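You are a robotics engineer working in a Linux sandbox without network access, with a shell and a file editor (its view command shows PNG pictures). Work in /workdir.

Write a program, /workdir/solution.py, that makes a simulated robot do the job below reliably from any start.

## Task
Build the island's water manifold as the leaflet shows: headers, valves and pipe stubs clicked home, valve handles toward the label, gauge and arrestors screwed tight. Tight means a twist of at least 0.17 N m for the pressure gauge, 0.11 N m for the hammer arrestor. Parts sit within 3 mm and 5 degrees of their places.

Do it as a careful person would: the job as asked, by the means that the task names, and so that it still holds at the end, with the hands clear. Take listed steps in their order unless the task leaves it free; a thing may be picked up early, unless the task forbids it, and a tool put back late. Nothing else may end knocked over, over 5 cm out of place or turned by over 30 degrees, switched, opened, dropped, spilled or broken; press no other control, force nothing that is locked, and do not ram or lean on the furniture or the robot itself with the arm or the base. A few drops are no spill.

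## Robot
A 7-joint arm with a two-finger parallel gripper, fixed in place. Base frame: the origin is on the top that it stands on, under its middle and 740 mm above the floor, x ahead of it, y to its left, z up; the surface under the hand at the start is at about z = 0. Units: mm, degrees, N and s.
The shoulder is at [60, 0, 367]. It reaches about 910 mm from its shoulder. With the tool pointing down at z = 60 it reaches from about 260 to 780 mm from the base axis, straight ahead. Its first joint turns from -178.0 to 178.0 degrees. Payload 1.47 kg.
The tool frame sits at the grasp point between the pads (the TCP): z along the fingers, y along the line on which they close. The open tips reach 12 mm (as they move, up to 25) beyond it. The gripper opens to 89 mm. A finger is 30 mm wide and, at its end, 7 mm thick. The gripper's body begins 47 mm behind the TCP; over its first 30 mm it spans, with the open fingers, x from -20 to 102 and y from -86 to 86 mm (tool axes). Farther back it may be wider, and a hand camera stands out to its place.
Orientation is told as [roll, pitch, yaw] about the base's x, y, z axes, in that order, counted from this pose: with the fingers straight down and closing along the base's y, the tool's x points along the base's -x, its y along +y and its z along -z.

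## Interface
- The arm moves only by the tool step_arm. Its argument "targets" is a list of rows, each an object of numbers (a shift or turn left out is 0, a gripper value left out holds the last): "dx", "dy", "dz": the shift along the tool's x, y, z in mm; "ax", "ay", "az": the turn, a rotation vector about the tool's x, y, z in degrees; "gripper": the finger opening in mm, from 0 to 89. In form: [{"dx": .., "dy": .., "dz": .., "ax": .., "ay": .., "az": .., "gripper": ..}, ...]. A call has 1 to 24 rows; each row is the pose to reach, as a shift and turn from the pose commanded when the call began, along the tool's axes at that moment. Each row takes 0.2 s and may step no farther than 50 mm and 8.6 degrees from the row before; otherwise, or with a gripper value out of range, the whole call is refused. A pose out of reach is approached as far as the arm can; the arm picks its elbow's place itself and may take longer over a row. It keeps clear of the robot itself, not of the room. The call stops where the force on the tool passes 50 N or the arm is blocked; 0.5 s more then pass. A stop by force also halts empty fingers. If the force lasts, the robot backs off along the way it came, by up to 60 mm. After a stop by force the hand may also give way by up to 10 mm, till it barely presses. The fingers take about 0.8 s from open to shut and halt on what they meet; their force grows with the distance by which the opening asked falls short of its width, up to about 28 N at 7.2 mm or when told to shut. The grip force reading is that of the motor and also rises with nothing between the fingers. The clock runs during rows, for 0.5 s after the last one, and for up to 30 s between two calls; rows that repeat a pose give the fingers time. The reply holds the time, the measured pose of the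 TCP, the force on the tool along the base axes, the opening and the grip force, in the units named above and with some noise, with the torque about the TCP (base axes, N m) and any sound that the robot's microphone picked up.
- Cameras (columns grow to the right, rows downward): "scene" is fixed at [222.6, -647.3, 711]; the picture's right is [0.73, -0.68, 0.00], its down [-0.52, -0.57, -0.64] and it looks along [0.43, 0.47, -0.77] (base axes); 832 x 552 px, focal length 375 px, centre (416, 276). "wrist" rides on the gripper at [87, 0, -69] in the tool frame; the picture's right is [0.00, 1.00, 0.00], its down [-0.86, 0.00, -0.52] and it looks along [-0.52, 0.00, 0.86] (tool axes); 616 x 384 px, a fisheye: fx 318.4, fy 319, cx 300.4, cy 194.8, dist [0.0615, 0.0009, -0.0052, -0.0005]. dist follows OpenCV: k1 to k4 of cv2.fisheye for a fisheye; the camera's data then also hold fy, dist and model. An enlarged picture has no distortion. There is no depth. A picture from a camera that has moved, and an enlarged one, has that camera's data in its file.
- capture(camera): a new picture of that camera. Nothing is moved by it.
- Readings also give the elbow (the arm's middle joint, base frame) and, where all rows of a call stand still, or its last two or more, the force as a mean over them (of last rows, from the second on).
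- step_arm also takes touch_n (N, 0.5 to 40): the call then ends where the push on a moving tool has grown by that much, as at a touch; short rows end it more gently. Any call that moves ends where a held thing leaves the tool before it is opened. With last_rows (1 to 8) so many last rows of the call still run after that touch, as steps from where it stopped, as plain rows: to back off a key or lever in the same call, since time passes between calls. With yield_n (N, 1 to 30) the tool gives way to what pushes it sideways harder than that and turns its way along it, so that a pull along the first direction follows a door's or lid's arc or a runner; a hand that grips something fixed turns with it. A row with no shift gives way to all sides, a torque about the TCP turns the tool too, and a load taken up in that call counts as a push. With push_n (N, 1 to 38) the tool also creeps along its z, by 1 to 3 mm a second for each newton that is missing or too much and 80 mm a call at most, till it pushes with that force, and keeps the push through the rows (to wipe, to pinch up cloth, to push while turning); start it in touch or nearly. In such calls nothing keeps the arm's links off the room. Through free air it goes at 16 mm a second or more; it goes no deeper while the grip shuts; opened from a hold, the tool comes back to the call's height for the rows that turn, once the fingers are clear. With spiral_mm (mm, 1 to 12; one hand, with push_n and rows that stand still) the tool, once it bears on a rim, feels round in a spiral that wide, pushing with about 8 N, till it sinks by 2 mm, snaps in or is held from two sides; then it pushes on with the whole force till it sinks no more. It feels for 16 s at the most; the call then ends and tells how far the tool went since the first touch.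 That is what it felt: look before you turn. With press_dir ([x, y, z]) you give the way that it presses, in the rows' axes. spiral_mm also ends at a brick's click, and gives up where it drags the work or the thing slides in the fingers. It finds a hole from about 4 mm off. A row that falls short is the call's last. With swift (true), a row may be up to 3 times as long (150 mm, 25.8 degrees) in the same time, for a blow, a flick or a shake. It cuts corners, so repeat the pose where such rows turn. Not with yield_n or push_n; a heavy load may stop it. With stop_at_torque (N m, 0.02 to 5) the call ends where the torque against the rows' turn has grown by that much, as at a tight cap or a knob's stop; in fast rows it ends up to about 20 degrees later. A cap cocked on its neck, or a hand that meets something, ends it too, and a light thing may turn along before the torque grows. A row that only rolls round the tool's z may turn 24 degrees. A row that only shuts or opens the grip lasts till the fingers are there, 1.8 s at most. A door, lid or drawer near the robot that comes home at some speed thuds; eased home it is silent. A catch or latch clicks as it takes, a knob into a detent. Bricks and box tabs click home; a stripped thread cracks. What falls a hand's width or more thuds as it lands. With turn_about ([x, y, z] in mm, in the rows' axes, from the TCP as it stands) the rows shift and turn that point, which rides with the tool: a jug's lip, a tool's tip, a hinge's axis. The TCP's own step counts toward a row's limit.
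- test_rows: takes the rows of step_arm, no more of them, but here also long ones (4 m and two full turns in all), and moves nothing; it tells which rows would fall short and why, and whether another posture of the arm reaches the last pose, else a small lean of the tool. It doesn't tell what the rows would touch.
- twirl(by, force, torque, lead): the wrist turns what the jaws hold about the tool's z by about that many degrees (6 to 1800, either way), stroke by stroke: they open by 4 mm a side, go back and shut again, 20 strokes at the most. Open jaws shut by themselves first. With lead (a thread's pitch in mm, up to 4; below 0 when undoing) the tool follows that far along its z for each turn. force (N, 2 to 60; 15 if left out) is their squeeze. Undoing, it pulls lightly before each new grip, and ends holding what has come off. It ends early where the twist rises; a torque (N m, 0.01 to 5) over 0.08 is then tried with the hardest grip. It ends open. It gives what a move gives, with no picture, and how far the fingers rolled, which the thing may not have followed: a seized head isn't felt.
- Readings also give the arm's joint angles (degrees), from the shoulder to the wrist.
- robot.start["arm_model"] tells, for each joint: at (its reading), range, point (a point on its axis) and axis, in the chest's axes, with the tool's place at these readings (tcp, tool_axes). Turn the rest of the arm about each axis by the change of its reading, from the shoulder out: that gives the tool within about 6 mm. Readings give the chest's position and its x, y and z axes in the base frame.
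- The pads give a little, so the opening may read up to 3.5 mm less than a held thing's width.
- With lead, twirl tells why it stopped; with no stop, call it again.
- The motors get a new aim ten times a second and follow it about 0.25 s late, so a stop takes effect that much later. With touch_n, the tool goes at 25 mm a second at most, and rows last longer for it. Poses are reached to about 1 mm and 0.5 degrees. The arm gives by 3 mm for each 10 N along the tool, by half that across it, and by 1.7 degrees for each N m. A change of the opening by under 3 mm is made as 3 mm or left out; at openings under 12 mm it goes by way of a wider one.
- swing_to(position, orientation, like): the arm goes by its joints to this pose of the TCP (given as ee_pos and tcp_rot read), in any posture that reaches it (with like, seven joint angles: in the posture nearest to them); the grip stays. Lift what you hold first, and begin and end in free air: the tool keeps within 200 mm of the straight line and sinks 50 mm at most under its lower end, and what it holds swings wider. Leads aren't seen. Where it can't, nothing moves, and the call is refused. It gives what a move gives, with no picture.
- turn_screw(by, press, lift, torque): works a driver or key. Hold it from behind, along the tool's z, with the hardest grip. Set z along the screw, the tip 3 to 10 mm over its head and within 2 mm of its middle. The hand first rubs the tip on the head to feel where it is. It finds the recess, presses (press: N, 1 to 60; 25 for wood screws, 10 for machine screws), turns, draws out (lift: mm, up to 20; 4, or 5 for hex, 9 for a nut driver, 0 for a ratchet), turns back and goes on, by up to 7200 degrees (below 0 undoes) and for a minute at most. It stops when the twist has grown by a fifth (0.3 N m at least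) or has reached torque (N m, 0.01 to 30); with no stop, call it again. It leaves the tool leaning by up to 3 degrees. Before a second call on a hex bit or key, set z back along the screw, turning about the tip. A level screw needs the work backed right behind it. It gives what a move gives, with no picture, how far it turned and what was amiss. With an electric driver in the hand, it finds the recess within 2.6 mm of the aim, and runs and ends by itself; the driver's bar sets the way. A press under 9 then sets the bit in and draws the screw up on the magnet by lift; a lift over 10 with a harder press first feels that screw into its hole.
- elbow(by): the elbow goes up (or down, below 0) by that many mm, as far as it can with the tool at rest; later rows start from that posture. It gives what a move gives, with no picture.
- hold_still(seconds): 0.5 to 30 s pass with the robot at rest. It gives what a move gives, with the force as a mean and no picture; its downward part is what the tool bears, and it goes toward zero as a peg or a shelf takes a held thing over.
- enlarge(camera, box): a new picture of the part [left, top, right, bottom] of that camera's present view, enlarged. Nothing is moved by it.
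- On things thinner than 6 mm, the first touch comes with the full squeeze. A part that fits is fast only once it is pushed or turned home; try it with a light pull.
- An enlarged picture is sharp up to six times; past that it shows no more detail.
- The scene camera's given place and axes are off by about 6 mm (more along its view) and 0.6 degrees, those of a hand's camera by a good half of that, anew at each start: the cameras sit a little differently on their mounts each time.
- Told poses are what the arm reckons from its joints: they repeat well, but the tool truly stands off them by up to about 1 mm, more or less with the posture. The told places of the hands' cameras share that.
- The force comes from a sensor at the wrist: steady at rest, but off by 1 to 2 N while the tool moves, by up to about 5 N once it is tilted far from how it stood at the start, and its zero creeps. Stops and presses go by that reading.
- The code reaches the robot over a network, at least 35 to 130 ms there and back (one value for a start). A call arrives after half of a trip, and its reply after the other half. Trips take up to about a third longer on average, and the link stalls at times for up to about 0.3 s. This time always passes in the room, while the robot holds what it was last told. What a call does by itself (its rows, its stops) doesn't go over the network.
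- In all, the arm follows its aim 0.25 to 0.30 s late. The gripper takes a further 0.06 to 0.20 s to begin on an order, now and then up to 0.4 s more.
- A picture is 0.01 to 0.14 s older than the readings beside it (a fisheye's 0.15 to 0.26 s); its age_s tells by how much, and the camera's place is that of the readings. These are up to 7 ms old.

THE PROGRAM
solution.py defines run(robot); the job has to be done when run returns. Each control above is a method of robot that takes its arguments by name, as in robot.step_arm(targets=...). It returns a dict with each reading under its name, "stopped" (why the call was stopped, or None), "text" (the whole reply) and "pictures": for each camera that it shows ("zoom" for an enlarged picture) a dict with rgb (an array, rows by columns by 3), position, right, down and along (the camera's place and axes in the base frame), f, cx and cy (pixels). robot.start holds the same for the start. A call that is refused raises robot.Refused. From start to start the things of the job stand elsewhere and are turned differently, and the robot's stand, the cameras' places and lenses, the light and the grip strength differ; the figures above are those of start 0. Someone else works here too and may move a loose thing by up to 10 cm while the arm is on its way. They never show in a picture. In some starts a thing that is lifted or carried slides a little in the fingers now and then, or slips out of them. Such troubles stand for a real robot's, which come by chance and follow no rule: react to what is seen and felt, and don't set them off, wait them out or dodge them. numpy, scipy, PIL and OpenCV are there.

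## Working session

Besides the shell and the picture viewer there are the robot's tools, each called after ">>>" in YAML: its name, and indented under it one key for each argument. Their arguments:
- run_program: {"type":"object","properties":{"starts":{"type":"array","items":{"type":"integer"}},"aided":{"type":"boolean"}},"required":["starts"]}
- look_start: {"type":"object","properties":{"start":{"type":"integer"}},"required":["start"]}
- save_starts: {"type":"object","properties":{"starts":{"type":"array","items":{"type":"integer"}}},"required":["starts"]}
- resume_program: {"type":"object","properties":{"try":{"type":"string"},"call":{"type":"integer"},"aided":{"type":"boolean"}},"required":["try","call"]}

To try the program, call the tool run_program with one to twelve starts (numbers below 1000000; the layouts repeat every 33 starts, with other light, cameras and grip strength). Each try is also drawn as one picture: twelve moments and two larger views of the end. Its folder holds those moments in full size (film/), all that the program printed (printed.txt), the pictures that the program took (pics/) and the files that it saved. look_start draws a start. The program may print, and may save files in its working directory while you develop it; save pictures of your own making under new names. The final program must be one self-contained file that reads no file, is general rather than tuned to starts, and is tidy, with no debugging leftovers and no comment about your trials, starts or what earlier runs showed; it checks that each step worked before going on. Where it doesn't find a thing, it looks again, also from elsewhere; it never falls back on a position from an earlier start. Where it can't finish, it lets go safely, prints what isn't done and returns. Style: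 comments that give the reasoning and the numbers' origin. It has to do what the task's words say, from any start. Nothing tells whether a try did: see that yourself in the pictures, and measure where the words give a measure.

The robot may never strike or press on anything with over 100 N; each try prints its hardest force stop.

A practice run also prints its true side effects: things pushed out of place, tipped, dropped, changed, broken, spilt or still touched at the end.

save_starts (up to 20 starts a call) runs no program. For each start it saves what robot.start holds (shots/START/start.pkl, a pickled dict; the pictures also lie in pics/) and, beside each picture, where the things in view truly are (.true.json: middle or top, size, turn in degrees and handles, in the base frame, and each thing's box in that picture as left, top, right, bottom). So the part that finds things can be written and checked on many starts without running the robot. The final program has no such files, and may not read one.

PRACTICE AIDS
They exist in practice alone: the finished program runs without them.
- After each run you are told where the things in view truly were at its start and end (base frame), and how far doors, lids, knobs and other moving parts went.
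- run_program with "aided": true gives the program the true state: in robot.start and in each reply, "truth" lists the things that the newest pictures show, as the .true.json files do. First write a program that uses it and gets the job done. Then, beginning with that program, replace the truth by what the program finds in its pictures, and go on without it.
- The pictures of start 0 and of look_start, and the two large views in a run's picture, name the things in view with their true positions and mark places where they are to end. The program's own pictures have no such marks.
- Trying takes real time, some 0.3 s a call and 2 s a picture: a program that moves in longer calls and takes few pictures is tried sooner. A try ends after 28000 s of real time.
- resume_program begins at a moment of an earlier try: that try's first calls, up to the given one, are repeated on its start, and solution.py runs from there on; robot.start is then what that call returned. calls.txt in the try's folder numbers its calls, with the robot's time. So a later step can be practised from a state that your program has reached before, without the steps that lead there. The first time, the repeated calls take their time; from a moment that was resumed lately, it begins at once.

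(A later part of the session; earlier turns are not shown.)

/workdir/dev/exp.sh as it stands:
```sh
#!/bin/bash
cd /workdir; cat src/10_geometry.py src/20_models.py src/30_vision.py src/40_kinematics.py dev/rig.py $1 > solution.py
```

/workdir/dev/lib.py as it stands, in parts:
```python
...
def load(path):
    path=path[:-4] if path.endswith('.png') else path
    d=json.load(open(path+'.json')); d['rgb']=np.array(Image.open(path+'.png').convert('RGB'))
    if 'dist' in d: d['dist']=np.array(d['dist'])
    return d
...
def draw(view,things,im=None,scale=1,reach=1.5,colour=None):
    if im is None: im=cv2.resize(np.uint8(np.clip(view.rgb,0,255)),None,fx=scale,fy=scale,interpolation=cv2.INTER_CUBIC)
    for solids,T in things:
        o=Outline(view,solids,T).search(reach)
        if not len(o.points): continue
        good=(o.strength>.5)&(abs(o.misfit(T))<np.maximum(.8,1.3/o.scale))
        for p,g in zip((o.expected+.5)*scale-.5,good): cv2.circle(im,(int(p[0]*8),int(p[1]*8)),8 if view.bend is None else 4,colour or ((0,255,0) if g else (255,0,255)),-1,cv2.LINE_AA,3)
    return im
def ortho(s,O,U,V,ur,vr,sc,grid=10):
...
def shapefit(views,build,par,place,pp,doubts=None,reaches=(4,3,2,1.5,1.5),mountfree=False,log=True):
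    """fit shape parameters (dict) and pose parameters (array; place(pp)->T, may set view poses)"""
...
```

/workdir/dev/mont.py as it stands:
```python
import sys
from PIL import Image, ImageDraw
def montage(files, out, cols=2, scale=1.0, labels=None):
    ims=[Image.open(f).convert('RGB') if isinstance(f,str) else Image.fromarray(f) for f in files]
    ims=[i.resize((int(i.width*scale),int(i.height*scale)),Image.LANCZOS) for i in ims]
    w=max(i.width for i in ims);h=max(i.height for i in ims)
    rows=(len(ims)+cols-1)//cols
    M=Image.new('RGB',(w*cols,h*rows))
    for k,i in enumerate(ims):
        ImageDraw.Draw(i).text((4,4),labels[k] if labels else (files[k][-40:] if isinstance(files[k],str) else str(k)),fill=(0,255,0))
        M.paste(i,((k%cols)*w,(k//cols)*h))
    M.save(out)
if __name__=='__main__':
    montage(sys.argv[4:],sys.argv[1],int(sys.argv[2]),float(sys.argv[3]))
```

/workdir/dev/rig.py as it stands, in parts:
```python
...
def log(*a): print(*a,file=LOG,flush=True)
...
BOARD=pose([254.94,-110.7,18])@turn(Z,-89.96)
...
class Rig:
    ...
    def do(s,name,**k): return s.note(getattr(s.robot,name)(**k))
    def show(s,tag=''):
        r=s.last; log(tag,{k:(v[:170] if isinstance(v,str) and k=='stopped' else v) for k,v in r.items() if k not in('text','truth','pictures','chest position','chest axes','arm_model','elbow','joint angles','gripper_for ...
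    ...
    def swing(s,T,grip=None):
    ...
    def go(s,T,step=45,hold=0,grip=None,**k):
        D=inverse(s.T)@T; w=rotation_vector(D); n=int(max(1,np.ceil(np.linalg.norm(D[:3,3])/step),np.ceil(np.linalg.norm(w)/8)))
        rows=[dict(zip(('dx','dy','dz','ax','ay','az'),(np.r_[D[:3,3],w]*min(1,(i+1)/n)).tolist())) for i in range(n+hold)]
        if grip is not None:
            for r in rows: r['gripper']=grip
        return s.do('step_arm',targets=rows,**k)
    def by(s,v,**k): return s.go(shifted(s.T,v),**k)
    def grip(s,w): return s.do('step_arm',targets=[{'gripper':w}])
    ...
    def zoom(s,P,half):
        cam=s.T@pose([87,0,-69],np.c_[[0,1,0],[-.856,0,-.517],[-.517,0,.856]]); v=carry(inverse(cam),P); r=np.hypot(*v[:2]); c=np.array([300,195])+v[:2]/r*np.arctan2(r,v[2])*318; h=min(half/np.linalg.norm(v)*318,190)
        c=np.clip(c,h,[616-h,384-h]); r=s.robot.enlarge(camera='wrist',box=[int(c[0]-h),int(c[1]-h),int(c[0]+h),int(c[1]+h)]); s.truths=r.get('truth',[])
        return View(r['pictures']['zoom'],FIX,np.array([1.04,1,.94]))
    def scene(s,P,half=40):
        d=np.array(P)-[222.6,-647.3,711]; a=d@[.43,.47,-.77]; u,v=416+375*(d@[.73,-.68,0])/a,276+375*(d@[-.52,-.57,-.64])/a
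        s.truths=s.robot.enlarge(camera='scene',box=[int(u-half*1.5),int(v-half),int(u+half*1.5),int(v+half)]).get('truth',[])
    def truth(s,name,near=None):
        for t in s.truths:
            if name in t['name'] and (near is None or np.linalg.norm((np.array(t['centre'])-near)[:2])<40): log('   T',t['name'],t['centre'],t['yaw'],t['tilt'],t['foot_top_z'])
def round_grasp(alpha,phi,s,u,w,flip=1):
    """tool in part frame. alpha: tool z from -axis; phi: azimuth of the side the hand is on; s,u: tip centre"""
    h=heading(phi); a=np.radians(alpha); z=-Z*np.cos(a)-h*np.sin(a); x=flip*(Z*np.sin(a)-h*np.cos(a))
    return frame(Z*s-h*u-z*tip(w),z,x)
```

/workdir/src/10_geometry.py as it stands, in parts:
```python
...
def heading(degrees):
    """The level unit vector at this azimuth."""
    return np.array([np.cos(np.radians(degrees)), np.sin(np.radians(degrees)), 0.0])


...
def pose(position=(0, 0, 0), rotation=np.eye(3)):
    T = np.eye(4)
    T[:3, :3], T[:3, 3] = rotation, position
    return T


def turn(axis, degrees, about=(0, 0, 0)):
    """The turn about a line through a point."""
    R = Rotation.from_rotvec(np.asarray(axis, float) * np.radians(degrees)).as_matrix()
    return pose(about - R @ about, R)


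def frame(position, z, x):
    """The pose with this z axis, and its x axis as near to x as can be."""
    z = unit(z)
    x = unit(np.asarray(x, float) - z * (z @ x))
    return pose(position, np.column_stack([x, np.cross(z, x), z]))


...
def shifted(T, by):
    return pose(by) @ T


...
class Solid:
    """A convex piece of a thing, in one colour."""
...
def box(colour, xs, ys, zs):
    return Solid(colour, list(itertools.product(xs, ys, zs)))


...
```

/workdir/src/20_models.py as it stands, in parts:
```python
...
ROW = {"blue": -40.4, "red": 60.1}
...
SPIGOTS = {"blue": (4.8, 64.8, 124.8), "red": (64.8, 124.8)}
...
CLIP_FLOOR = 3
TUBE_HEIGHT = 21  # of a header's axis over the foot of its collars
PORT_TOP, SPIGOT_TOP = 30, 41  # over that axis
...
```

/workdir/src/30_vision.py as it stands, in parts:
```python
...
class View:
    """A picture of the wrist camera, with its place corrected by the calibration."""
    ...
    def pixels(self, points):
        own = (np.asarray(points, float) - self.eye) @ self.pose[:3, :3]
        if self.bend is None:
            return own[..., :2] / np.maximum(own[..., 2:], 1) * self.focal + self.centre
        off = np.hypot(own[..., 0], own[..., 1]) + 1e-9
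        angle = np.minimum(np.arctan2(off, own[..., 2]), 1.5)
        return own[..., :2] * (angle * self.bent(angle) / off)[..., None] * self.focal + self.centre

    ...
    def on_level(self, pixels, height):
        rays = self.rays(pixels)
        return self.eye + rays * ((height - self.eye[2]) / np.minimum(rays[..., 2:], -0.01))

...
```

View /tmp/m.png

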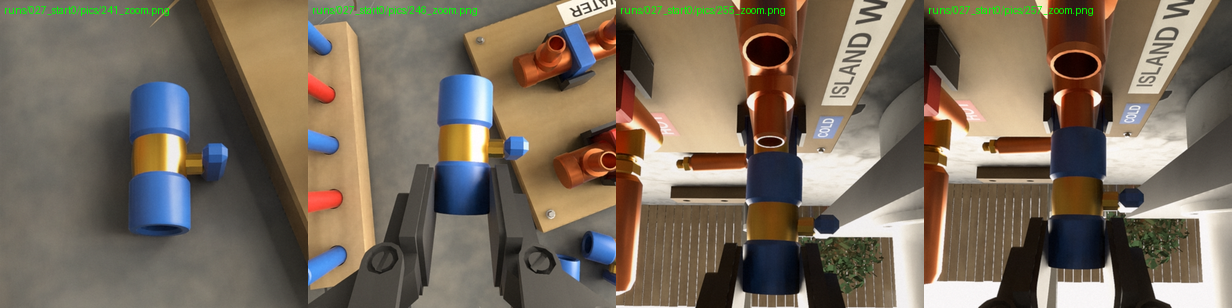

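```bash
cd /workdir; tail -2 runs/027_start0/calls.txt; cat > /tmp/e2.py <<'E'
import re,traceback,time
def run(robot):
    try: run2(robot)
    except Exception: log(traceback.format_exc()[-600:])
def run2(robot):
    a=Rig(robot); np.set_printoptions(precision=1); log(a.q,a.T[:3,3])
    S=BOARD@pose([SPIGOTS['blue'][0],ROW['blue'],CLIP_FLOOR+TUBE_HEIGHT+SPIGOT_TOP+30])@turn(Z,-90)
    d=a.T[:3,:3].T@-Z; T=a.T.copy()
    for k in range(12):
        r=a.go(shifted(T,[0,0,-2.5*(k+1)]),hold=2); log(r['ee_pos'],r['mean force'],r['torque'],r['width'],r.get('heard'),r['stopped']); a.scene(S[:3,3],25); a.truth('valve',S[:3,3])
        if r['mean force'][2]>33: break
    a.zoom(S[:3,3]-[0,0,20],60)
E
dev/exp.sh /tmp/e2.py
```

```text
216 414.6 s step_arm
217 414.6 s enlarge
```

>>> resume_program:
  try: "027_start0"
  call: 216
  aided: true

```text
start 0: the program ran to its end; ended at 428 s after 21 calls; force stops 0; side effects: water valve2 is still touched; picture: runs/028_start0/film.png
truly, at the start (base frame, mm): cold header middle [355.0, 150.0, 31.0], turned -2.0 degrees; hot header middle [281.0, 221.0, 31.0], turned -4.0 degrees; hammer arrestor middle [294.0, 121.0, 12.0], turned -80.0 degrees; hammer arrestor middle [464.0, 254.0, 13.0], turned -53.0 degrees; pressure gauge middle [353.0, 407.0, 26.0], turned -11.0 degrees; blue valve middle [415.0, -298.0, 13.0], turned 64.0 degrees; blue valve middle [280.0, -329.0, 13.0], turned -110.0 degrees; blue valve middle [412.0, -233.0, 13.0], turned 144.0 degrees; red valve middle [543.0, -411.0, 13.0], turned -157.0 degrees; red valve middle [396.0, -110.0, 13.0], turned -5.0 degrees; blue pipe stub middle [118.0, -429.0, 48.0], turned -102.0 degrees; blue pipe stub middle [216.0, -450.0,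 48.0], turned -102.0 degrees; blue pipe stub middle [314.0, -471.0, 48.0], turned -102.0 degrees; red pipe stub middle [167.0, -439.0, 48.0], turned -102.0 degrees; red pipe stub middle [265.0, -460.0, 48.0], turned -102.0 degrees; gauge holder middle [310.0, 315.0, 12.0], turned -90.0 degrees
truly, at the end (base frame, mm): cold header middle [215.0, -104.0, 52.0], turned -90.0 degrees; hot header middle [315.0, -140.0, 52.0], turned -90.0 degrees; hammer arrestor middle [294.0, 121.0, 12.0], turned -80.0 degrees; hammer arrestor middle [315.0, -57.0, 112.0], turned 33.0 degrees; pressure gauge middle [215.0, 13.0, 86.0], turned -5.0 degrees; blue valve middle [415.0, -298.0, 13.0], turned 64.0 degrees; blue valve middle [207.0, -115.0, 93.0], turned -88.0 degrees; blue valve middle [412.0, -233.0, 13.0], turned 144.0 degrees; red valve middle [543.0, -411.0, 13.0], turned -157.0 degrees; red valve middle [396.0, -110.0, 13.0], turned -5.0 degrees; blue pipe stub middle [118.0, -429.0, 48.0], turned -102.0 degrees; blue pipe stub middle [216.0, -450.0, 48.0], turned -102.0 degrees; blue pipe stub middle [314.0, -471.0, 48.0], turned -102.0 degrees; red pipe stub middle [167.0, -439.0, 48.0], turned -102.0 degrees; red pipe stub middle [265.0, -460.0, 48.0], turned -102.0 degrees; pipe holder middle [216.0, -450.0, 15.0], turned -102.0 degrees
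```

```bash
cd /workdir; d=$(ls -d runs/* | tail -1); cat $d/log.txt | cut -c1-420
```

```text
[-50.3  10.1 -12.4 146.7  23.4  72.2   9.1] [ 214.7 -133.6  147.5]
[214.9, -133.7, 144.9] [0.69, 0.52, 0.26] [-0.19, -0.01, 0.01] 24.8 None None
   T blue valve [207.0, -115.0, 109.0] -87.0 1 [79.0, 139.0]
[214.8, -133.4, 141.9] [1.86, -0.23, 0.82] [-0.21, -0.05, 0.0] 24.8 None None
   T blue valve [207.0, -115.0, 106.0] -87.0 1 [76.0, 136.0]
[215.3, -134.0, 140.9] [2.51, -0.38, 2.94] [-0.19, -0.16, -0.03] 24.8 None None
   T blue valve [207.0, -116.0, 105.0] -87.0 1 [75.0, 136.0]
[215.5, -134.0, 139.3] [3.71, -0.14, 8.65] [-0.06, -0.23, -0.05] 24.8 None None
   T blue valve [207.0, -116.0, 104.0] -87.0 1 [73.0, 134.0]
[214.8, -133.8, 134.8] [5.13, -0.48, 8.92] [-0.08, -0.29, -0.04] 24.8 None None
   T blue valve [207.0, -116.0, 99.0] -87.0 0 [69.0, 129.0]
[215.2, -134.2, 134.2] [4.83, -0.81, 14.12] [0.0, -0.32, -0.06] 24.8 None None
   T blue valve [207.0, -116.0, 98.0] -87.0 1 [68.0, 129.0]
[215.4, -134.2, 132.9] [5.27, -0.36, 23.33] [0.19, -0.33, -0.07] 24.8 None None
   T blue valve [207.0, -116.0, 97.0] -87.0 1 [67.0, 128.0]
[214.9, -133.6, 128.3] [8.36, 1.91, 27.43] [0.33, -0.38, -0.05] 24.8 snap None
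   T blue valve [207.0, -115.0, 93.0] -88.0 0 [63.0, 123.0]
[215.1, -133.8, 125.2] [7.65, 1.21, 28.13] [0.32, -0.25, 0.06] 24.8 None None
   T blue valve [207.0, -115.0, 93.0] -88.0 0 [63.0, 123.0]
[215.0, -133.8, 125.2] [9.03, 1.81, 38.49] [0.45, 0.0, -0.08] 24.8 None None
   T blue valve [207.0, -115.0, 93.0] -88.0 0 [63.0, 123.0]
```

```bash
cd /workdir
tail -2 runs/028_start0/calls.txt; cat > /tmp/e2.py <<'E'
import re,traceback,time
def run(robot):
    try: run2(robot)
    except Exception: log(traceback.format_exc()[-600:])
def run2(robot):
    a=Rig(robot); np.set_printoptions(precision=1); log(a.q,a.T[:3,3])
    S=BOARD@pose([SPIGOTS['blue'][0],ROW['blue'],CLIP_FLOOR+TUBE_HEIGHT+SPIGOT_TOP+10])@turn(Z,-90)
    a.by([0,0,9]); a.grip(45); a.go(a.T@pose([0,0,-60])); a.by([0,0,60])
    P=(S@round_grasp(0,0,12,0,26))[:3,3]
    a.swing(frame(P+[0,0,70],-Z,heading(-60)),45); a.zoom(S[:3,3],50)
    a.go(frame(P,-Z,heading(-60)),hold=1,touch_n=5); a.show('down'); a.grip(0); log(a.q)
    for k in (4,4,4,-4,-4,-4,-4,2):
        r=a.do('step_arm',targets=[{'az':k}]*3); log(r['tcp_rot'],r['torque'],r['mean force'],r.get('heard')); a.scene(S[:3,3],25); a.truth('valve',S[:3,3])
    a.grip(45); a.by([0,0,80])
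    U=pose([216,-451,48]); G=round_grasp(0,0,10,0,16); P=(U@G)[:3,3]
    a.swing(frame(P+[0,0,70],-Z,heading(-12)),45); a.zoom(U[:3,3],60)
    a.go(frame(P,-Z,heading(-12)),hold=1,touch_n=5); a.show('down'); a.grip(0); a.show('grip')
    for k in range(3): r=a.by([0,0,8],hold=2); log(r['mean force'])
    a.by([0,0,100],hold=2); a.zoom(a.T[:3,3],50); a.truth('stub',U[:3,3]); log(a.T[:3,3])
    P=(S@pose([0,0,70])@G)[:3,3]
    a.swing(frame(P+[0,0,50],-Z,heading(-60))); a.go(frame(P+[0,0,8],-Z,heading(-60)),hold=2); a.zoom(S[:3,3]+[0,0,40],50); a.truth('stub',S[:3,3]); log(a.q)
    T=frame(P,-Z,heading(-60))
    for k in range(13):
        r=a.go(shifted(T,[0,0,-2.5*(k+1)]),hold=2); log(r['ee_pos'],r['mean force'],r['torque'],r['width'],r.get('heard'),r['stopped']); a.scene(S[:3,3]+[0,0,50],25); a.truth('stub',S[:3,3])
        if r['mean force'][2]>33 or r.get('heard'): break
    a.zoom(S[:3,3]+[0,0,40],50)
E
dev/exp.sh /tmp/e2.py
```

```text
236 427.5 s enlarge
237 427.6 s enlarge
```

>>> resume_program:
  try: "028_start0"
  call: 236
  aided: true

```text
start 0: the program ran to its end; ended at 513 s after 78 calls; force stops 0; side effects: water stub2 is still touched; picture: runs/029_start0/film.png
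truly, at the start (base frame, mm): cold header middle [355.0, 150.0, 31.0], turned -2.0 degrees; hot header middle [281.0, 221.0, 31.0], turned -4.0 degrees; hammer arrestor middle [294.0, 121.0, 12.0], turned -80.0 degrees; hammer arrestor middle [464.0, 254.0, 13.0], turned -53.0 degrees; pressure gauge middle [353.0, 407.0, 26.0], turned -11.0 degrees; blue valve middle [415.0, -298.0, 13.0], turned 64.0 degrees; blue valve middle [280.0, -329.0, 13.0], turned -110.0 degrees; blue valve middle [412.0, -233.0, 13.0], turned 144.0 degrees; red valve middle [543.0, -411.0, 13.0], turned -157.0 degrees; red valve middle [396.0, -110.0, 13.0], turned -5.0 degrees; blue pipe stub middle [118.0, -429.0, 48.0], turned -102.0 degrees; blue pipe stub middle [216.0, -450.0, 48.0], turned -102.0 degrees; blue pipe stub middle [314.0, -471.0, 48.0], turned -102.0 degrees; red pipe stub middle [167.0, -439.0, 48.0], turned -102.0 degrees; red pipe stub middle [265.0, -460.0, 48.0], turned -102.0 degrees; gauge holder middle [310.0, 315.0, 12.0], turned -90.0 degrees
truly, at the end (base frame, mm): cold header middle [215.0, -104.0, 52.0], turned -90.0 degrees; hot header middle [315.0, -140.0, 52.0], turned -90.0 degrees; hammer arrestor middle [294.0, 121.0, 12.0], turned -80.0 degrees; hammer arrestor middle [315.0, -57.0, 112.0], turned 33.0 degrees; pressure gauge middle [215.0, 13.0, 86.0], turned -5.0 degrees; blue valve middle [415.0, -298.0, 13.0], turned 64.0 degrees; blue valve middle [207.0, -115.0, 93.0], turned -92.0 degrees; blue valve middle [412.0, -233.0, 13.0], turned 144.0 degrees; red valve middle [543.0, -411.0, 13.0], turned -157.0 degrees; red valve middle [396.0, -110.0, 13.0], turned -5.0 degrees; blue pipe stub middle [118.0, -428.0, 48.0], turned -102.0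 degrees; blue pipe stub middle [215.0, -115.0, 143.0], turned -150.0 degrees; blue pipe stub middle [314.0, -471.0, 48.0], turned -102.0 degrees; red pipe stub middle [167.0, -439.0, 48.0], turned -102.0 degrees; red pipe stub middle [265.0, -460.0, 48.0], turned -102.0 degrees; manifold leaflet middle [564.0, -126.0, 133.0], turned -90.0 degrees
```

```bash
cd /workdir; d=$(ls -d runs/* | tail -1); cat $d/log.txt | cut -c1-300
```

```text
[-50.1  14.7 -11.9 145.9  24.8  69.2   7.2] [ 214.8 -133.9  125.5]
swing [  16.2  -17.4  -43.7  153.5  161.5  -40.8 -132. ] [ 2.9 -0.8 -2.1  0.  -1.5 -0.5  2.1] [-0.1 -0.4  0.1]
down {'t': 448.1, 'ee_pos': [215.5, -115.3, 129.8], 'tcp_rot': [-0.3, 0.1, 120.0], 'force': [0.1, 0.6, 0.5], 'torque': [-0.09, 0.01, -0.01], 'width': 45.2}
[  67.    -6.1  -98.4  155.3  165.7  -24.3 -138.4]
[-0.3, 0.1, 116.0] [-0.1, 0.02, 0.1] [-0.22, 0.4, 0.69] None
   T blue valve [207.0, -114.0, 93.0] -93.0 1 [63.0, 124.0]
[-0.2, 0.0, 112.1] [-0.09, 0.03, 0.05] [-0.19, 0.58, 0.77] None
   T blue valve [207.0, -114.0, 93.0] -97.0 1 [63.0, 124.0]
[-0.2, 0.0, 107.9] [-0.12, 0.05, 0.03] [-0.13, 0.64, 0.81] None
   T blue valve [208.0, -113.0, 93.0] -101.0 1 [63.0, 124.0]
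[-0.3, -0.1, 111.8] [-0.1, 0.02, -0.1] [0.0, 0.82, 0.84] None
   T blue valve [207.0, -114.0, 93.0] -98.0 1 [63.0, 124.0]
[-0.4, 0.0, 115.9] [-0.12, -0.03, -0.03] [0.28, 0.31, 0.6] None
   T blue valve [207.0, -114.0, 93.0] -94.0 1 [63.0, 124.0]
[-0.4, 0.1, 119.7] [-0.15, -0.03, -0.03] [0.59, 0.21, 1.34] None
   T blue valve [207.0, -114.0, 93.0] -92.0 1 [63.0, 124.0]
[-0.4, 0.0, 123.6] [-0.08, -0.02, -0.1] [-0.03, 0.31, 0.45] None
   T blue valve [207.0, -115.0, 93.0] -90.0 1 [63.0, 124.0]
[-0.3, 0.0, 122.0] [-0.11, 0.01, 0.09] [0.03, 0.64, 0.66] None
   T blue valve [207.0, -115.0, 93.0] -92.0 1 [63.0, 124.0]
swing [-68.   17.3  -3.  126.7   1.5  36.  -60. ] [ 1.9 -0.1 -1.7 -0.   0.7 -0.1 -0.6] [ 0.1 -0.8  1.1]
down {'t': 477.6, 'ee_pos': [216.5, -450.5, 82.5], 'tcp_rot': [-0.1, 0.0, 168.0], 'force': [0.1, 0.9, 0.5], 'torque': [-0.14, 0.02, -0.01], 'width': 45.2}
grip {'t': 479.1, 'ee_pos': [216.5, -450.5, 82.4], 'tcp_rot': [-0.1, 0.0, 168.0], 'force': [-0.1, 1.2, 0.6], 'mean force': [0.07, 1.09, 0.64], 'torque': [-0.19, -0.02, -0.01], 'width': 15.7}
[0.02, 0.95, 0.46]
[-0.01, 0.93, 0.32]
[-0.07, 1.15, 0.44]
   T blue pipe stub [215.0, -450.0, 172.0] -102.0 0 [131.0, 212.0]
[ 215.7 -450.5  206.1]
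refused 0 [-21.6 -20.5 -25.3 110.7  77.   -4.5 -91.6] [  -5.9  -22.2  -30.2  110.   120.9  -27.6 -112.3]
swing [  12.7  -24.6  -37.3  150.1  161.1  -51.5 -130. ] [ 2.8 -1.2 -2.1  0.2 -1.4 -0.3  1.9] [ 0.3 -0.4 -0.3]
   T blue pipe stub [214.0, -115.0, 172.0] -150.0 0 [132.0, 212.0]
[  17.9  -19.6  -43.9  153.5  159.5  -42.7 -128.9]
[215.5, -115.4, 195.5] [0.21, 1.19, 0.52] [-0.16, 0.02, -0.01] 15.7 None None
   T blue pipe stub [215.0, -115.0, 161.0] -150.0 0 [121.0, 201.0]
[214.5, -115.4, 193.2] [0.34, 1.18, 0.51] [-0.16, 0.0, -0.01] 15.7 None None
   T blue pipe stub [214.0, -115.0, 159.0] -150.0 0 [119.0, 199.0]
[214.6, -115.4, 189.8] [0.49, 1.77, 0.6] [-0.1, 0.01, -0.01] 15.7 None None
   T blue pipe stub [215.0, -115.0, 155.0] -150.0 0 [115.0, 196.0]
[214.5, -116.0, 188.8] [0.72, 1.5, 0.66] [-0.16, 0.02, -0.01] 15.7 None None
   T blue pipe stub [214.0, -116.0, 154.0] -150.0 0 [114.0, 195.0]
[214.7, -115.1, 185.4] [-0.1, 0.95, 0.43] [-0.17, 0.0, -0.01] 15.7 None None
   T blue pipe stub [215.0, -115.0, 151.0] -150.0 0 [111.0, 191.0]
[214.2, -115.9, 183.2] [0.46, 1.64, 0.63] [-0.17, -0.03, -0.01] 15.7 None None
   T blue pipe stub [214.0, -116.0, 149.0] -150.0 0 [109.0, 189.0]
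[214.3, -115.4, 179.9] [1.55, 1.59, 0.74] [-0.2, -0.11, -0.01] 15.7 None None
   T blue pipe stub [214.0, -115.0, 145.0] -150.0 0 [105.0, 185.0]
[214.5, -115.4, 179.0] [0.8, 1.09, 4.49] [-0.18, -0.06, -0.01] 15.7 None None
   T blue pipe stub [214.0, -115.0, 144.0] -150.0 0 [104.0, 185.0]
[214.7, -115.9, 178.8] [-0.48, 1.35, 13.54] [-0.13, 0.06, -0.01] 15.7 None None
   T blue pipe stub [215.0, -115.0, 144.0] -150.0 0 [104.0, 184.0]
[215.1, -115.7, 177.6] [-2.54, 3.97, 29.78] [-0.06, 0.13, -0.01] 15.7 snap None
   T blue pipe stub [215.0, -115.0, 143.0] -150.0 0 [103.0, 183.0]
```

```bash
cd /workdir
ls runs/007_start100/pics runs/007_start100; python3 dev/mont.py /tmp/m.png 3 0.8 $(for s in 100 101 102 103 106 108 109 111 116 119 120 121; do ls runs/007_start$s/pics/*wrist.png | sed -n "$(( (s%3)+3 ))p"; done)
```

```text
runs/007_start100:
calls.txt
film
film.png
pics
printed.txt
solution.py
survey.pkl

runs/007_start100/pics:
000_scene.json
000_scene.png
000_wrist.json
000_wrist.png
005_wrist.json
005_wrist.png
008_wrist.json
008_wrist.png
012_wrist.json
012_wrist.png
015_wrist.json
015_wrist.png
019_wrist.json
019_wrist.png
022_wrist.json
022_wrist.png
026_zoom.json
026_zoom.png
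029_zoom.json
029_zoom.png
033_zoom.json
033_zoom.png
036_zoom.json
036_zoom.png
040_zoom.json
040_zoom.png
043_zoom.json
043_zoom.png
047_zoom.json
047_zoom.png
```

View /tmp/m.png

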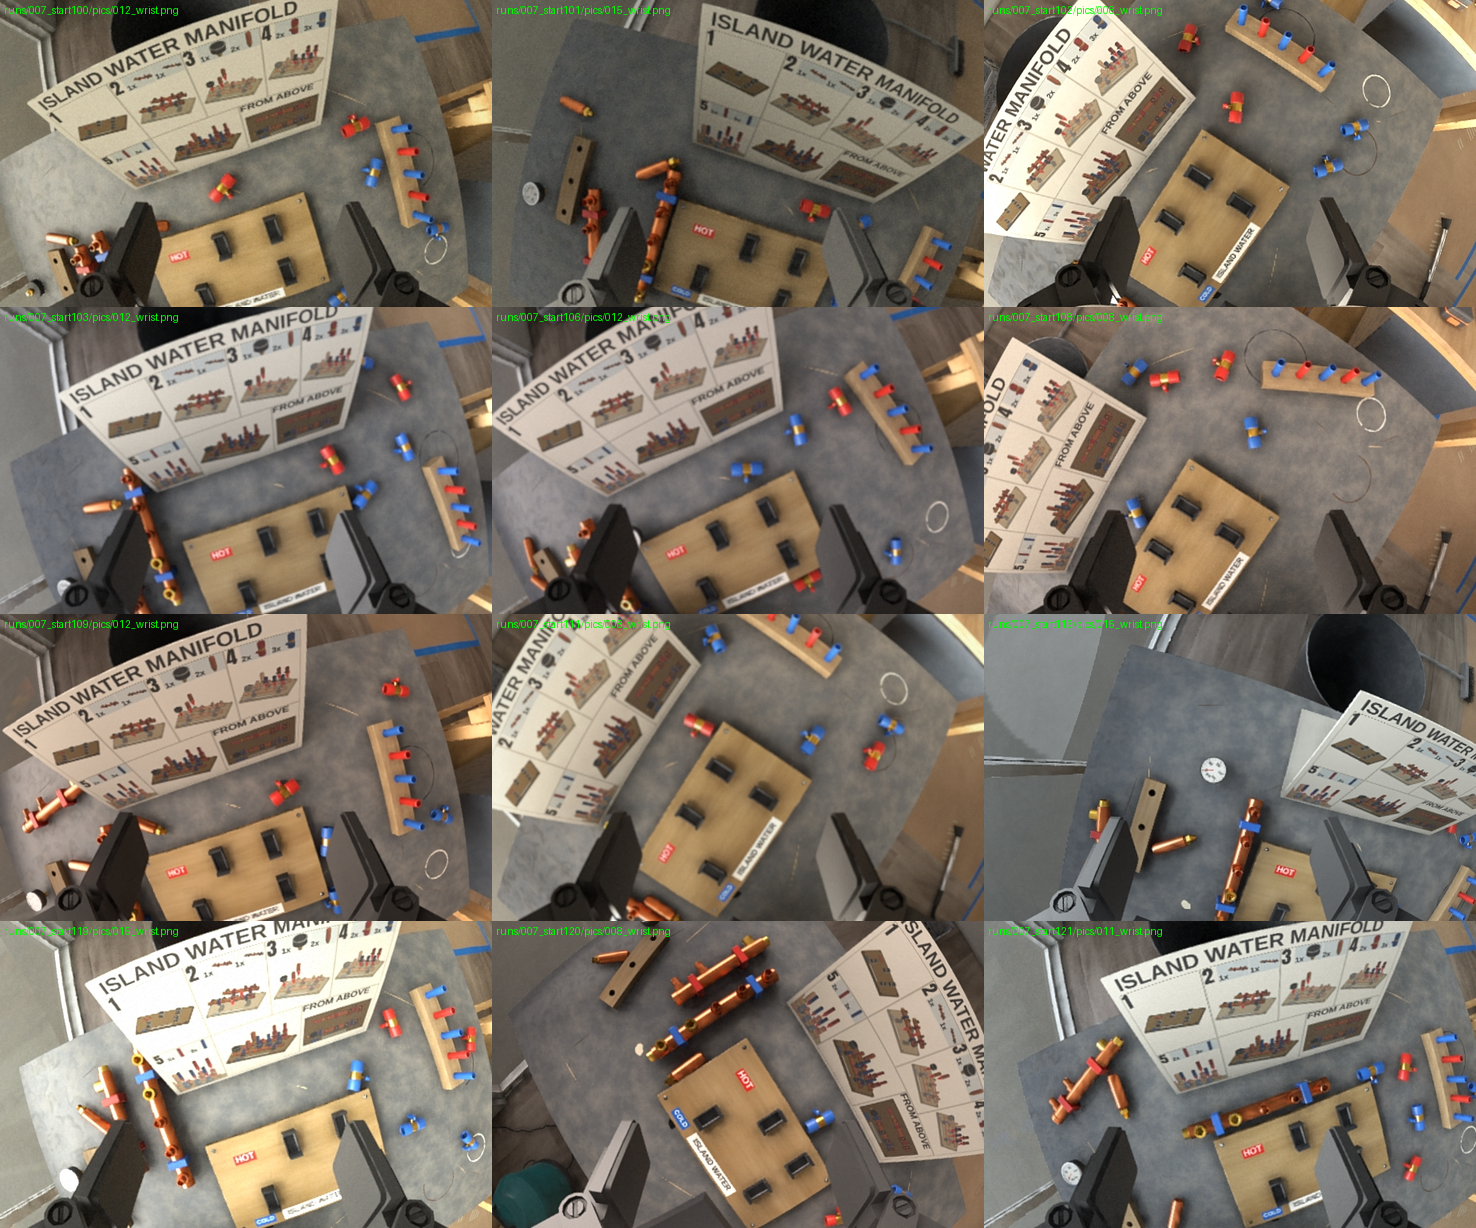

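```bash
cd /workdir; cat > /tmp/t.py <<'E'
from lib import *
v=View(load('shots/0/pics/000_scene.png'))
for p,z in (((197,352),100),((18,447),100),((18,464),75),((200,364),75),((160,295),100)): print(p,v.on_level(np.array(p,float),z))
for p,z in (((410,338),0),((447,300),0),((464,208),265),((329,126),265)): print('leaf',p,v.on_level(np.array(p,float),z))
for s in range(33):
    T=json.load(open(f'shots/{s}/pics/000_scene.true.json'))+json.load(open(f'shots/{s}/pics/000_wrist.true.json'))
    n={t['name'] for t in T}
    if s<1 or n-N: print(s,n)
    N=n|(N if s else set())
ims=[Image.open(f'shots/{s}/pics/000_scene.png').crop((0,100,560,552)) for s in (3,7,11,22)]
W=Image.new('RGB',(1120,904))
for i,m in enumerate(ims): W.paste(m,(560*(i%2),452*(i//2)))
W.save('/tmp/m.png')
E
dev/py /tmp/t.py; ls runs/005_start0/pics
```

```text
(197, 352) [ 153.82 -138.66  100.  ]
(18, 447) [-113.67 -112.12  100.  ]
(18, 464) [-131.95 -119.96   75.  ]
(200, 364) [ 145.1  -145.86   75.  ]
(160, 295) [150.78  39.23 100.  ]
leaf (410, 338) [ 494.87 -335.11    0.  ]
leaf (447, 300) [ 626.5 -318.7    0. ]
leaf (464, 208) [ 646.61 -318.3   265.  ]
leaf (329, 126) [631.5   89.62 265.  ]
000_scene.json
000_scene.png
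000_wrist.json
000_wrist.png
002_wrist.json
002_wrist.png
003_zoom.json
003_zoom.png
004_zoom.json
004_zoom.png
005_zoom.json
005_zoom.png
006_zoom.json
006_zoom.png
009_wrist.json
009_wrist.png
010_zoom.json
010_zoom.png
012_wrist.json
012_wrist.png
013_zoom.json
013_zoom.png
016_wrist.json
016_wrist.png
018_wrist.json
018_wrist.png
019_zoom.json
019_zoom.png
020_zoom.json
020_zoom.pngTraceback (most recent call last):
  File "/tmp/t.py", line 6, in <module>
    T=json.load(open(f'shots/{s}/pics/000_scene.true.json'))+json.load(open(f'shots/{s}/pics/000_wrist.true.json'))
      ~~~~~~~~~~~~~~~~~~~~~~~~~~~~~~~~~~~~~~~~~~~~~~~~~~~~~~^~~~~~~~~~~~~~~~~~~~~~~~~~~~~~~~~~~~~~~~~~~~~~~~~~~~~~~
TypeError: unsupported operand type(s) for +: 'dict' and 'dict'
```

View /tmp/m.png

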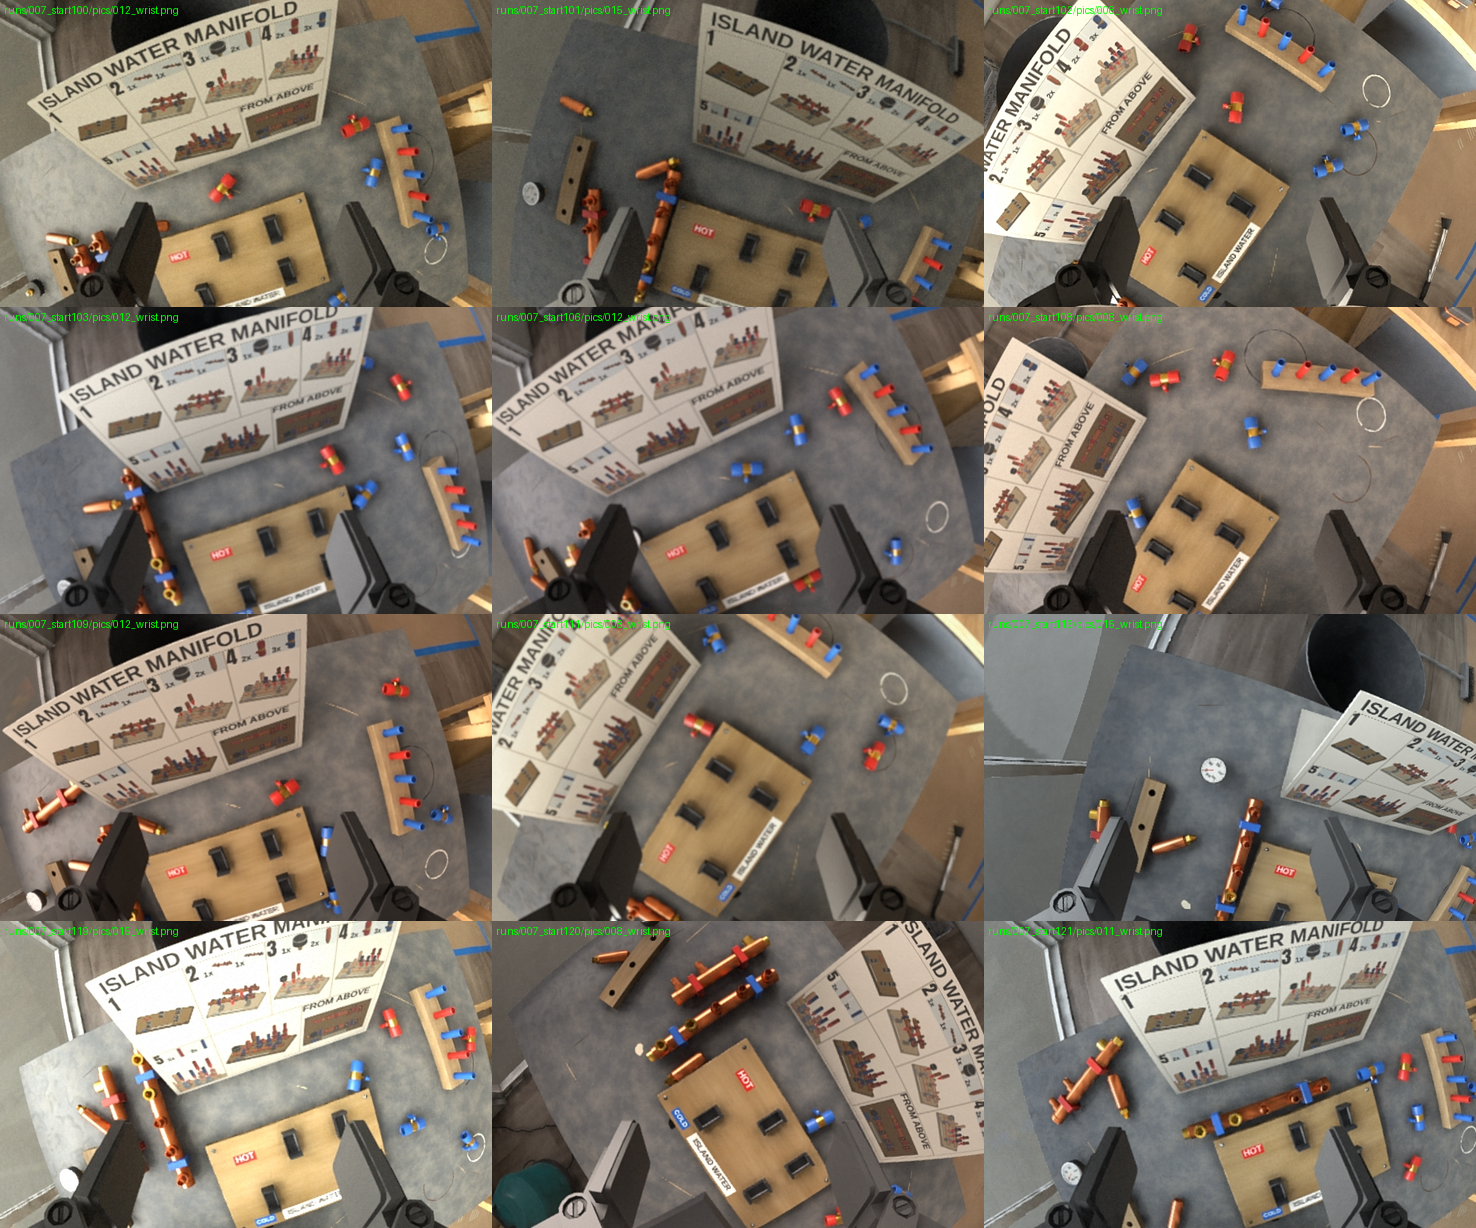

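```bash
cd /workdir; rm /tmp/m.png; cat >> dev/lib.py <<'E'
def truth(s):
    out={}
    for c in ('scene','wrist'):
        d=json.load(open(f'/workdir/shots/{s%33}/pics/000_{c}.true.json'))
        for t in d['things']: out[(t['name'],tuple(t['centre']))]=t
    return list(out.values())
def survey_pics(run): return [load(f) for f in sorted(glob.glob(f'/workdir/runs/{run}/pics/*_wrist.png'))[1:7]]
E
cat > /tmp/t.py <<'E'
from lib import *
N=set()
for s in range(33):
    n={t['name'] for t in truth(s)}
    if n-N: print(s,n-N)
    N|=n
print([(t['centre'],t['size'],t['yaw']) for s in (1,7,17) for t in truth(s) if 'leaflet' in t['name']])
ims=[Image.open(f'shots/{s}/pics/000_scene.png').crop((0,100,560,552)) for s in (3,7,11,22)]
W=Image.new('RGB',(1120,904))
for i,m in enumerate(ims): W.paste(m,(560*(i%2),452*(i//2)))
W.save('/tmp/m.png')
E
dev/py /tmp/t.py
```

```text
0 {'pressure gauge', 'blue pipe stub', 'gauge holder', 'hot header', 'cold header', 'red pipe stub', 'red valve', 'hammer arrestor', 'blue valve'}
1 {'manifold leaflet'}
3 {'pipe holder'}
[([577.0, -112.0, 133.0], [420.0, 193.0, 265.0], -90.0), ([527.0, 292.0, 133.0], [420.0, 193.0, 265.0], -45.0)]
```

View /tmp/m.png

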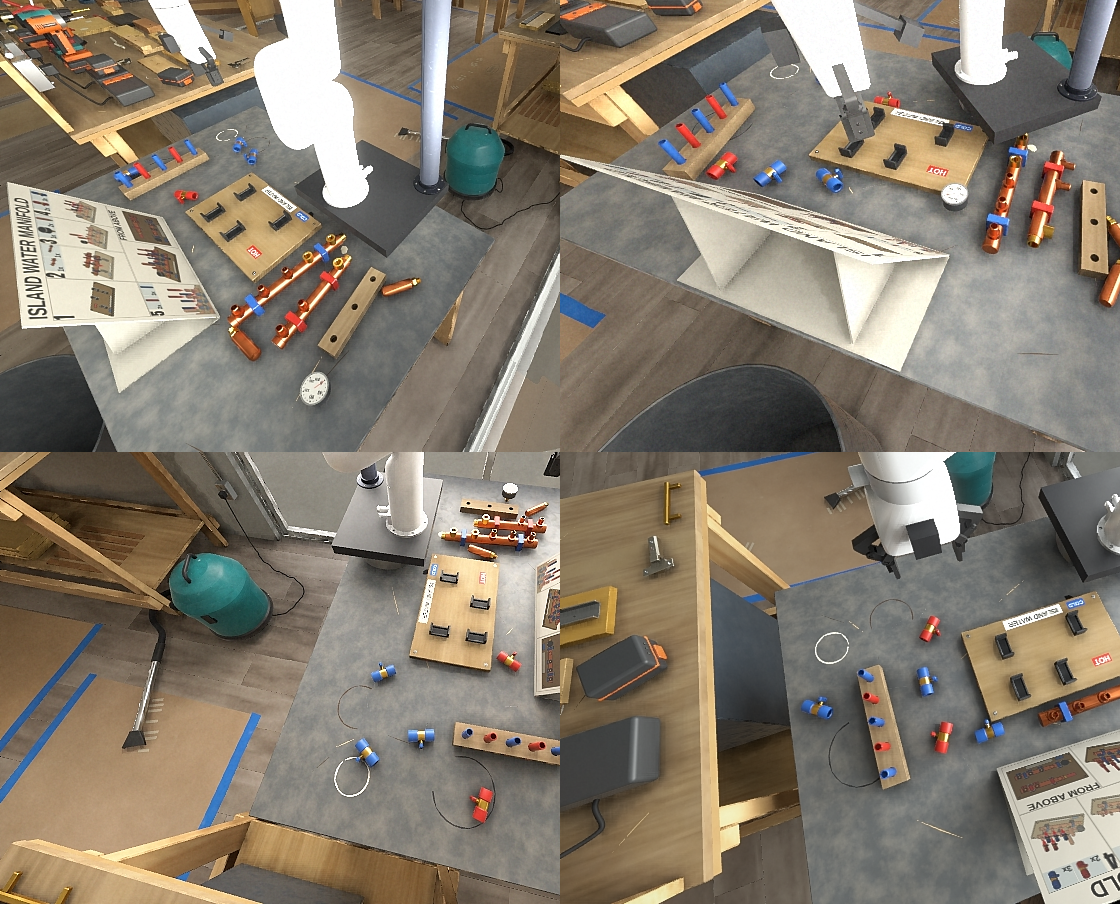

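```bash
cd /workdir; cat > /tmp/t.py <<'E'
from lib import *
np.set_printoptions(precision=0)
for s,ps in ((3,((296,272),(385,345),(446,288),(430,287),(346,293))),(7,((373,154),(427,234),(520,192))),(11,((333,192),(425,206),(443,128),(370,130)))):
    v=View(load(f'shots/{s}/pics/000_scene.png')); print(s,[v.on_level(np.array(p,float),100)[:2] for p in ps])
P=survey_pics('007_start121'); V=[View(p) for p in P]
ims=[]
for z in (0,):
    for v in V[:2]: ims.append(ortho(v,[0,0,z],X,Y,(-300,900),(-1100,100),.45,100))
Image.fromarray(np.hstack(ims)).save('/tmp/m.png')
print([ (v.eye) for v in V])
E
dev/py /tmp/t.py
```

```text
3 [array([  91., -180.]), array([125., 205.]), array([-123.,  222.]), array([-99., 183.]), array([61.,  5.])]
7 [array([ 134., -133.]), array([153., 208.]), array([-106.,  177.])]
11 [array([-130., -123.]), array([ 140., -121.]), array([137., 221.]), array([-100.,  162.])]
[array([  20., -437.,  520.]), array([ 299., -367.,  520.]), array([ 475., -142.,  520.]), array([474., 143., 520.]), array([298., 369., 520.]), array([ 21., 439., 520.])]
```

View /tmp/m.png

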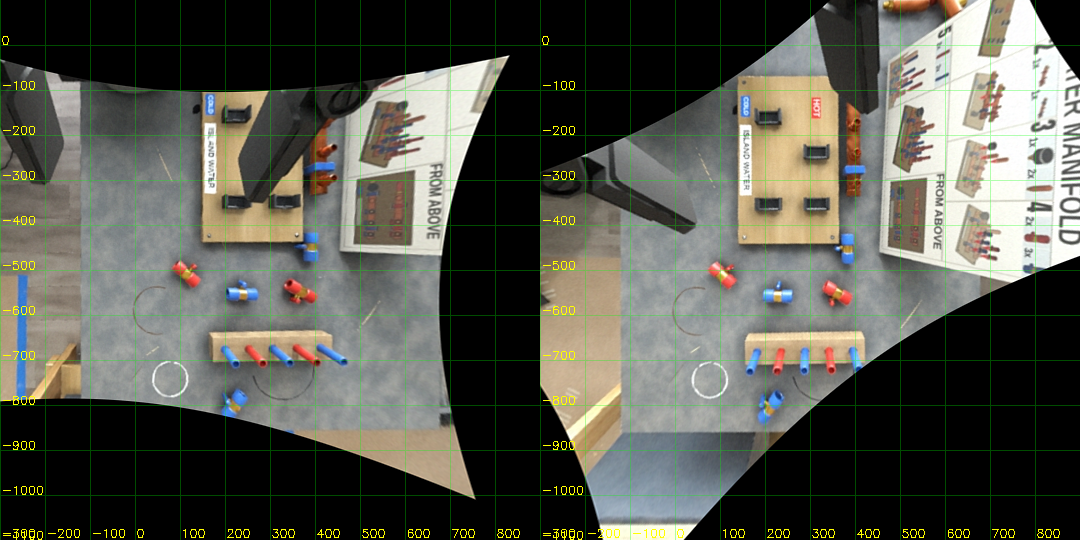

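```bash
cd /workdir; cat > /tmp/t.py <<'E'
from lib import *
np.set_printoptions(precision=0)
v=View(load(f'shots/22/pics/000_scene.png'))
w=View(survey_pics('007_start121')[1])
p=w.pixels([0,-1065,0])
for z in (0,50,100,150,200): print(z,v.on_level(np.array([[140,125.],[158,520]]),z)[:,:2].ravel(),w.on_level(p,z)[:2])
for s,r in ((3,'102'),(9,'108'),(12,'111'),(10,'109'),(2,'101'),(17,'116'),(21,'120')):
  print(s,[t['centre'] for t in truth(s) if 'leaflet' in t['name']])
ims=[cv2.resize(ortho(View(survey_pics('007_start'+r)[i]),[0,0,0],X,Y,(-300,900),y,.3,100),None,fx=1,fy=1) for r,i,y in (('120',1,(-1000,200)),('120',4,(0,1200)),('120',5,(0,1200)),('108',4,(-200,1000)))]
Image.fromarray(np.hstack(ims)).save('/tmp/m.png')
E
dev/py /tmp/t.py
```

```text
0 [ -576. -1053.   462. -1035.] [   -0. -1065.]
50 [ -508. -1014.   458.  -997.] [  29. -998.]
100 [-439. -975.  453. -960.] [  57. -931.]
150 [-371. -936.  449. -922.] [  86. -864.]
200 [-302. -897.  444. -884.] [ 115. -796.]
3 []
9 [[579.0, -148.0, 133.0]]
12 [[571.0, -308.0, 133.0]]
10 []
2 [[576.0, 22.0, 133.0]]
17 []
21 [[574.0, 230.0, 133.0]]
```

View /tmp/m.png

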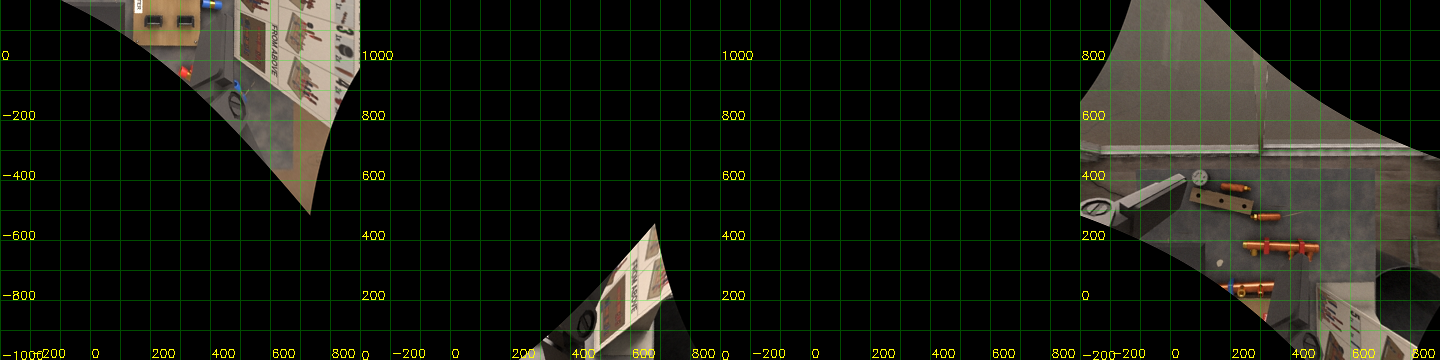

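```bash
cd /workdir
grep -n "grey\|def " dev/vis0.py | head -20
cat > /tmp/t.py <<'E'
from lib import *
def build(p): return [Solid('white',[(x,y+d,z) for x in (-p['w'],p['w']) for y,z in ((0,0),(p['t'],p['h'])) for d in (0,3)]),box('white',(-p['w'],p['w']),(0,193),(0,2))]
V=[View(p) for p in survey_pics('007_start100')[1:5]]
S,T,x=shapefit(V,build,dict(w=210,t=175,h=265),lambda q:pose([q[0],q[1],0])@turn(Z,q[2]),np.array([480.,-112,-90]),reaches=(25,15,10,6,4,3))
Image.fromarray(np.vstack([np.hstack([draw(v,[(S,T)]) for v in V[i:i+2]]) for i in (0,2)])).save('/tmp/m.png')
E
dev/py /tmp/t.py
```

```text
7:def load(path):
10:    def __init__(s,d,fix=np.zeros(6)):
13:    def set(s,fix):
15:    def px(s,P):
20:    def ray(s,uv):
27:    def at(s,uv,z):
29:    def ortho(s,O,U,V,ur,vr,sc,grid=10):
{'w': 210.01, 't': 163.68, 'h': 285.92} [ 479.   -112.4   -90.31] support 0.56 med 0.646
```

```bash
cd /workdir; sed -i "s/p\['h'\]/265/; s/,h=265//" /tmp/t.py; dev/py /tmp/t.py
```

```text
{'w': 209.99, 't': 146.31} [ 479.19 -112.44  -90.21] support 0.58 med 0.772
```

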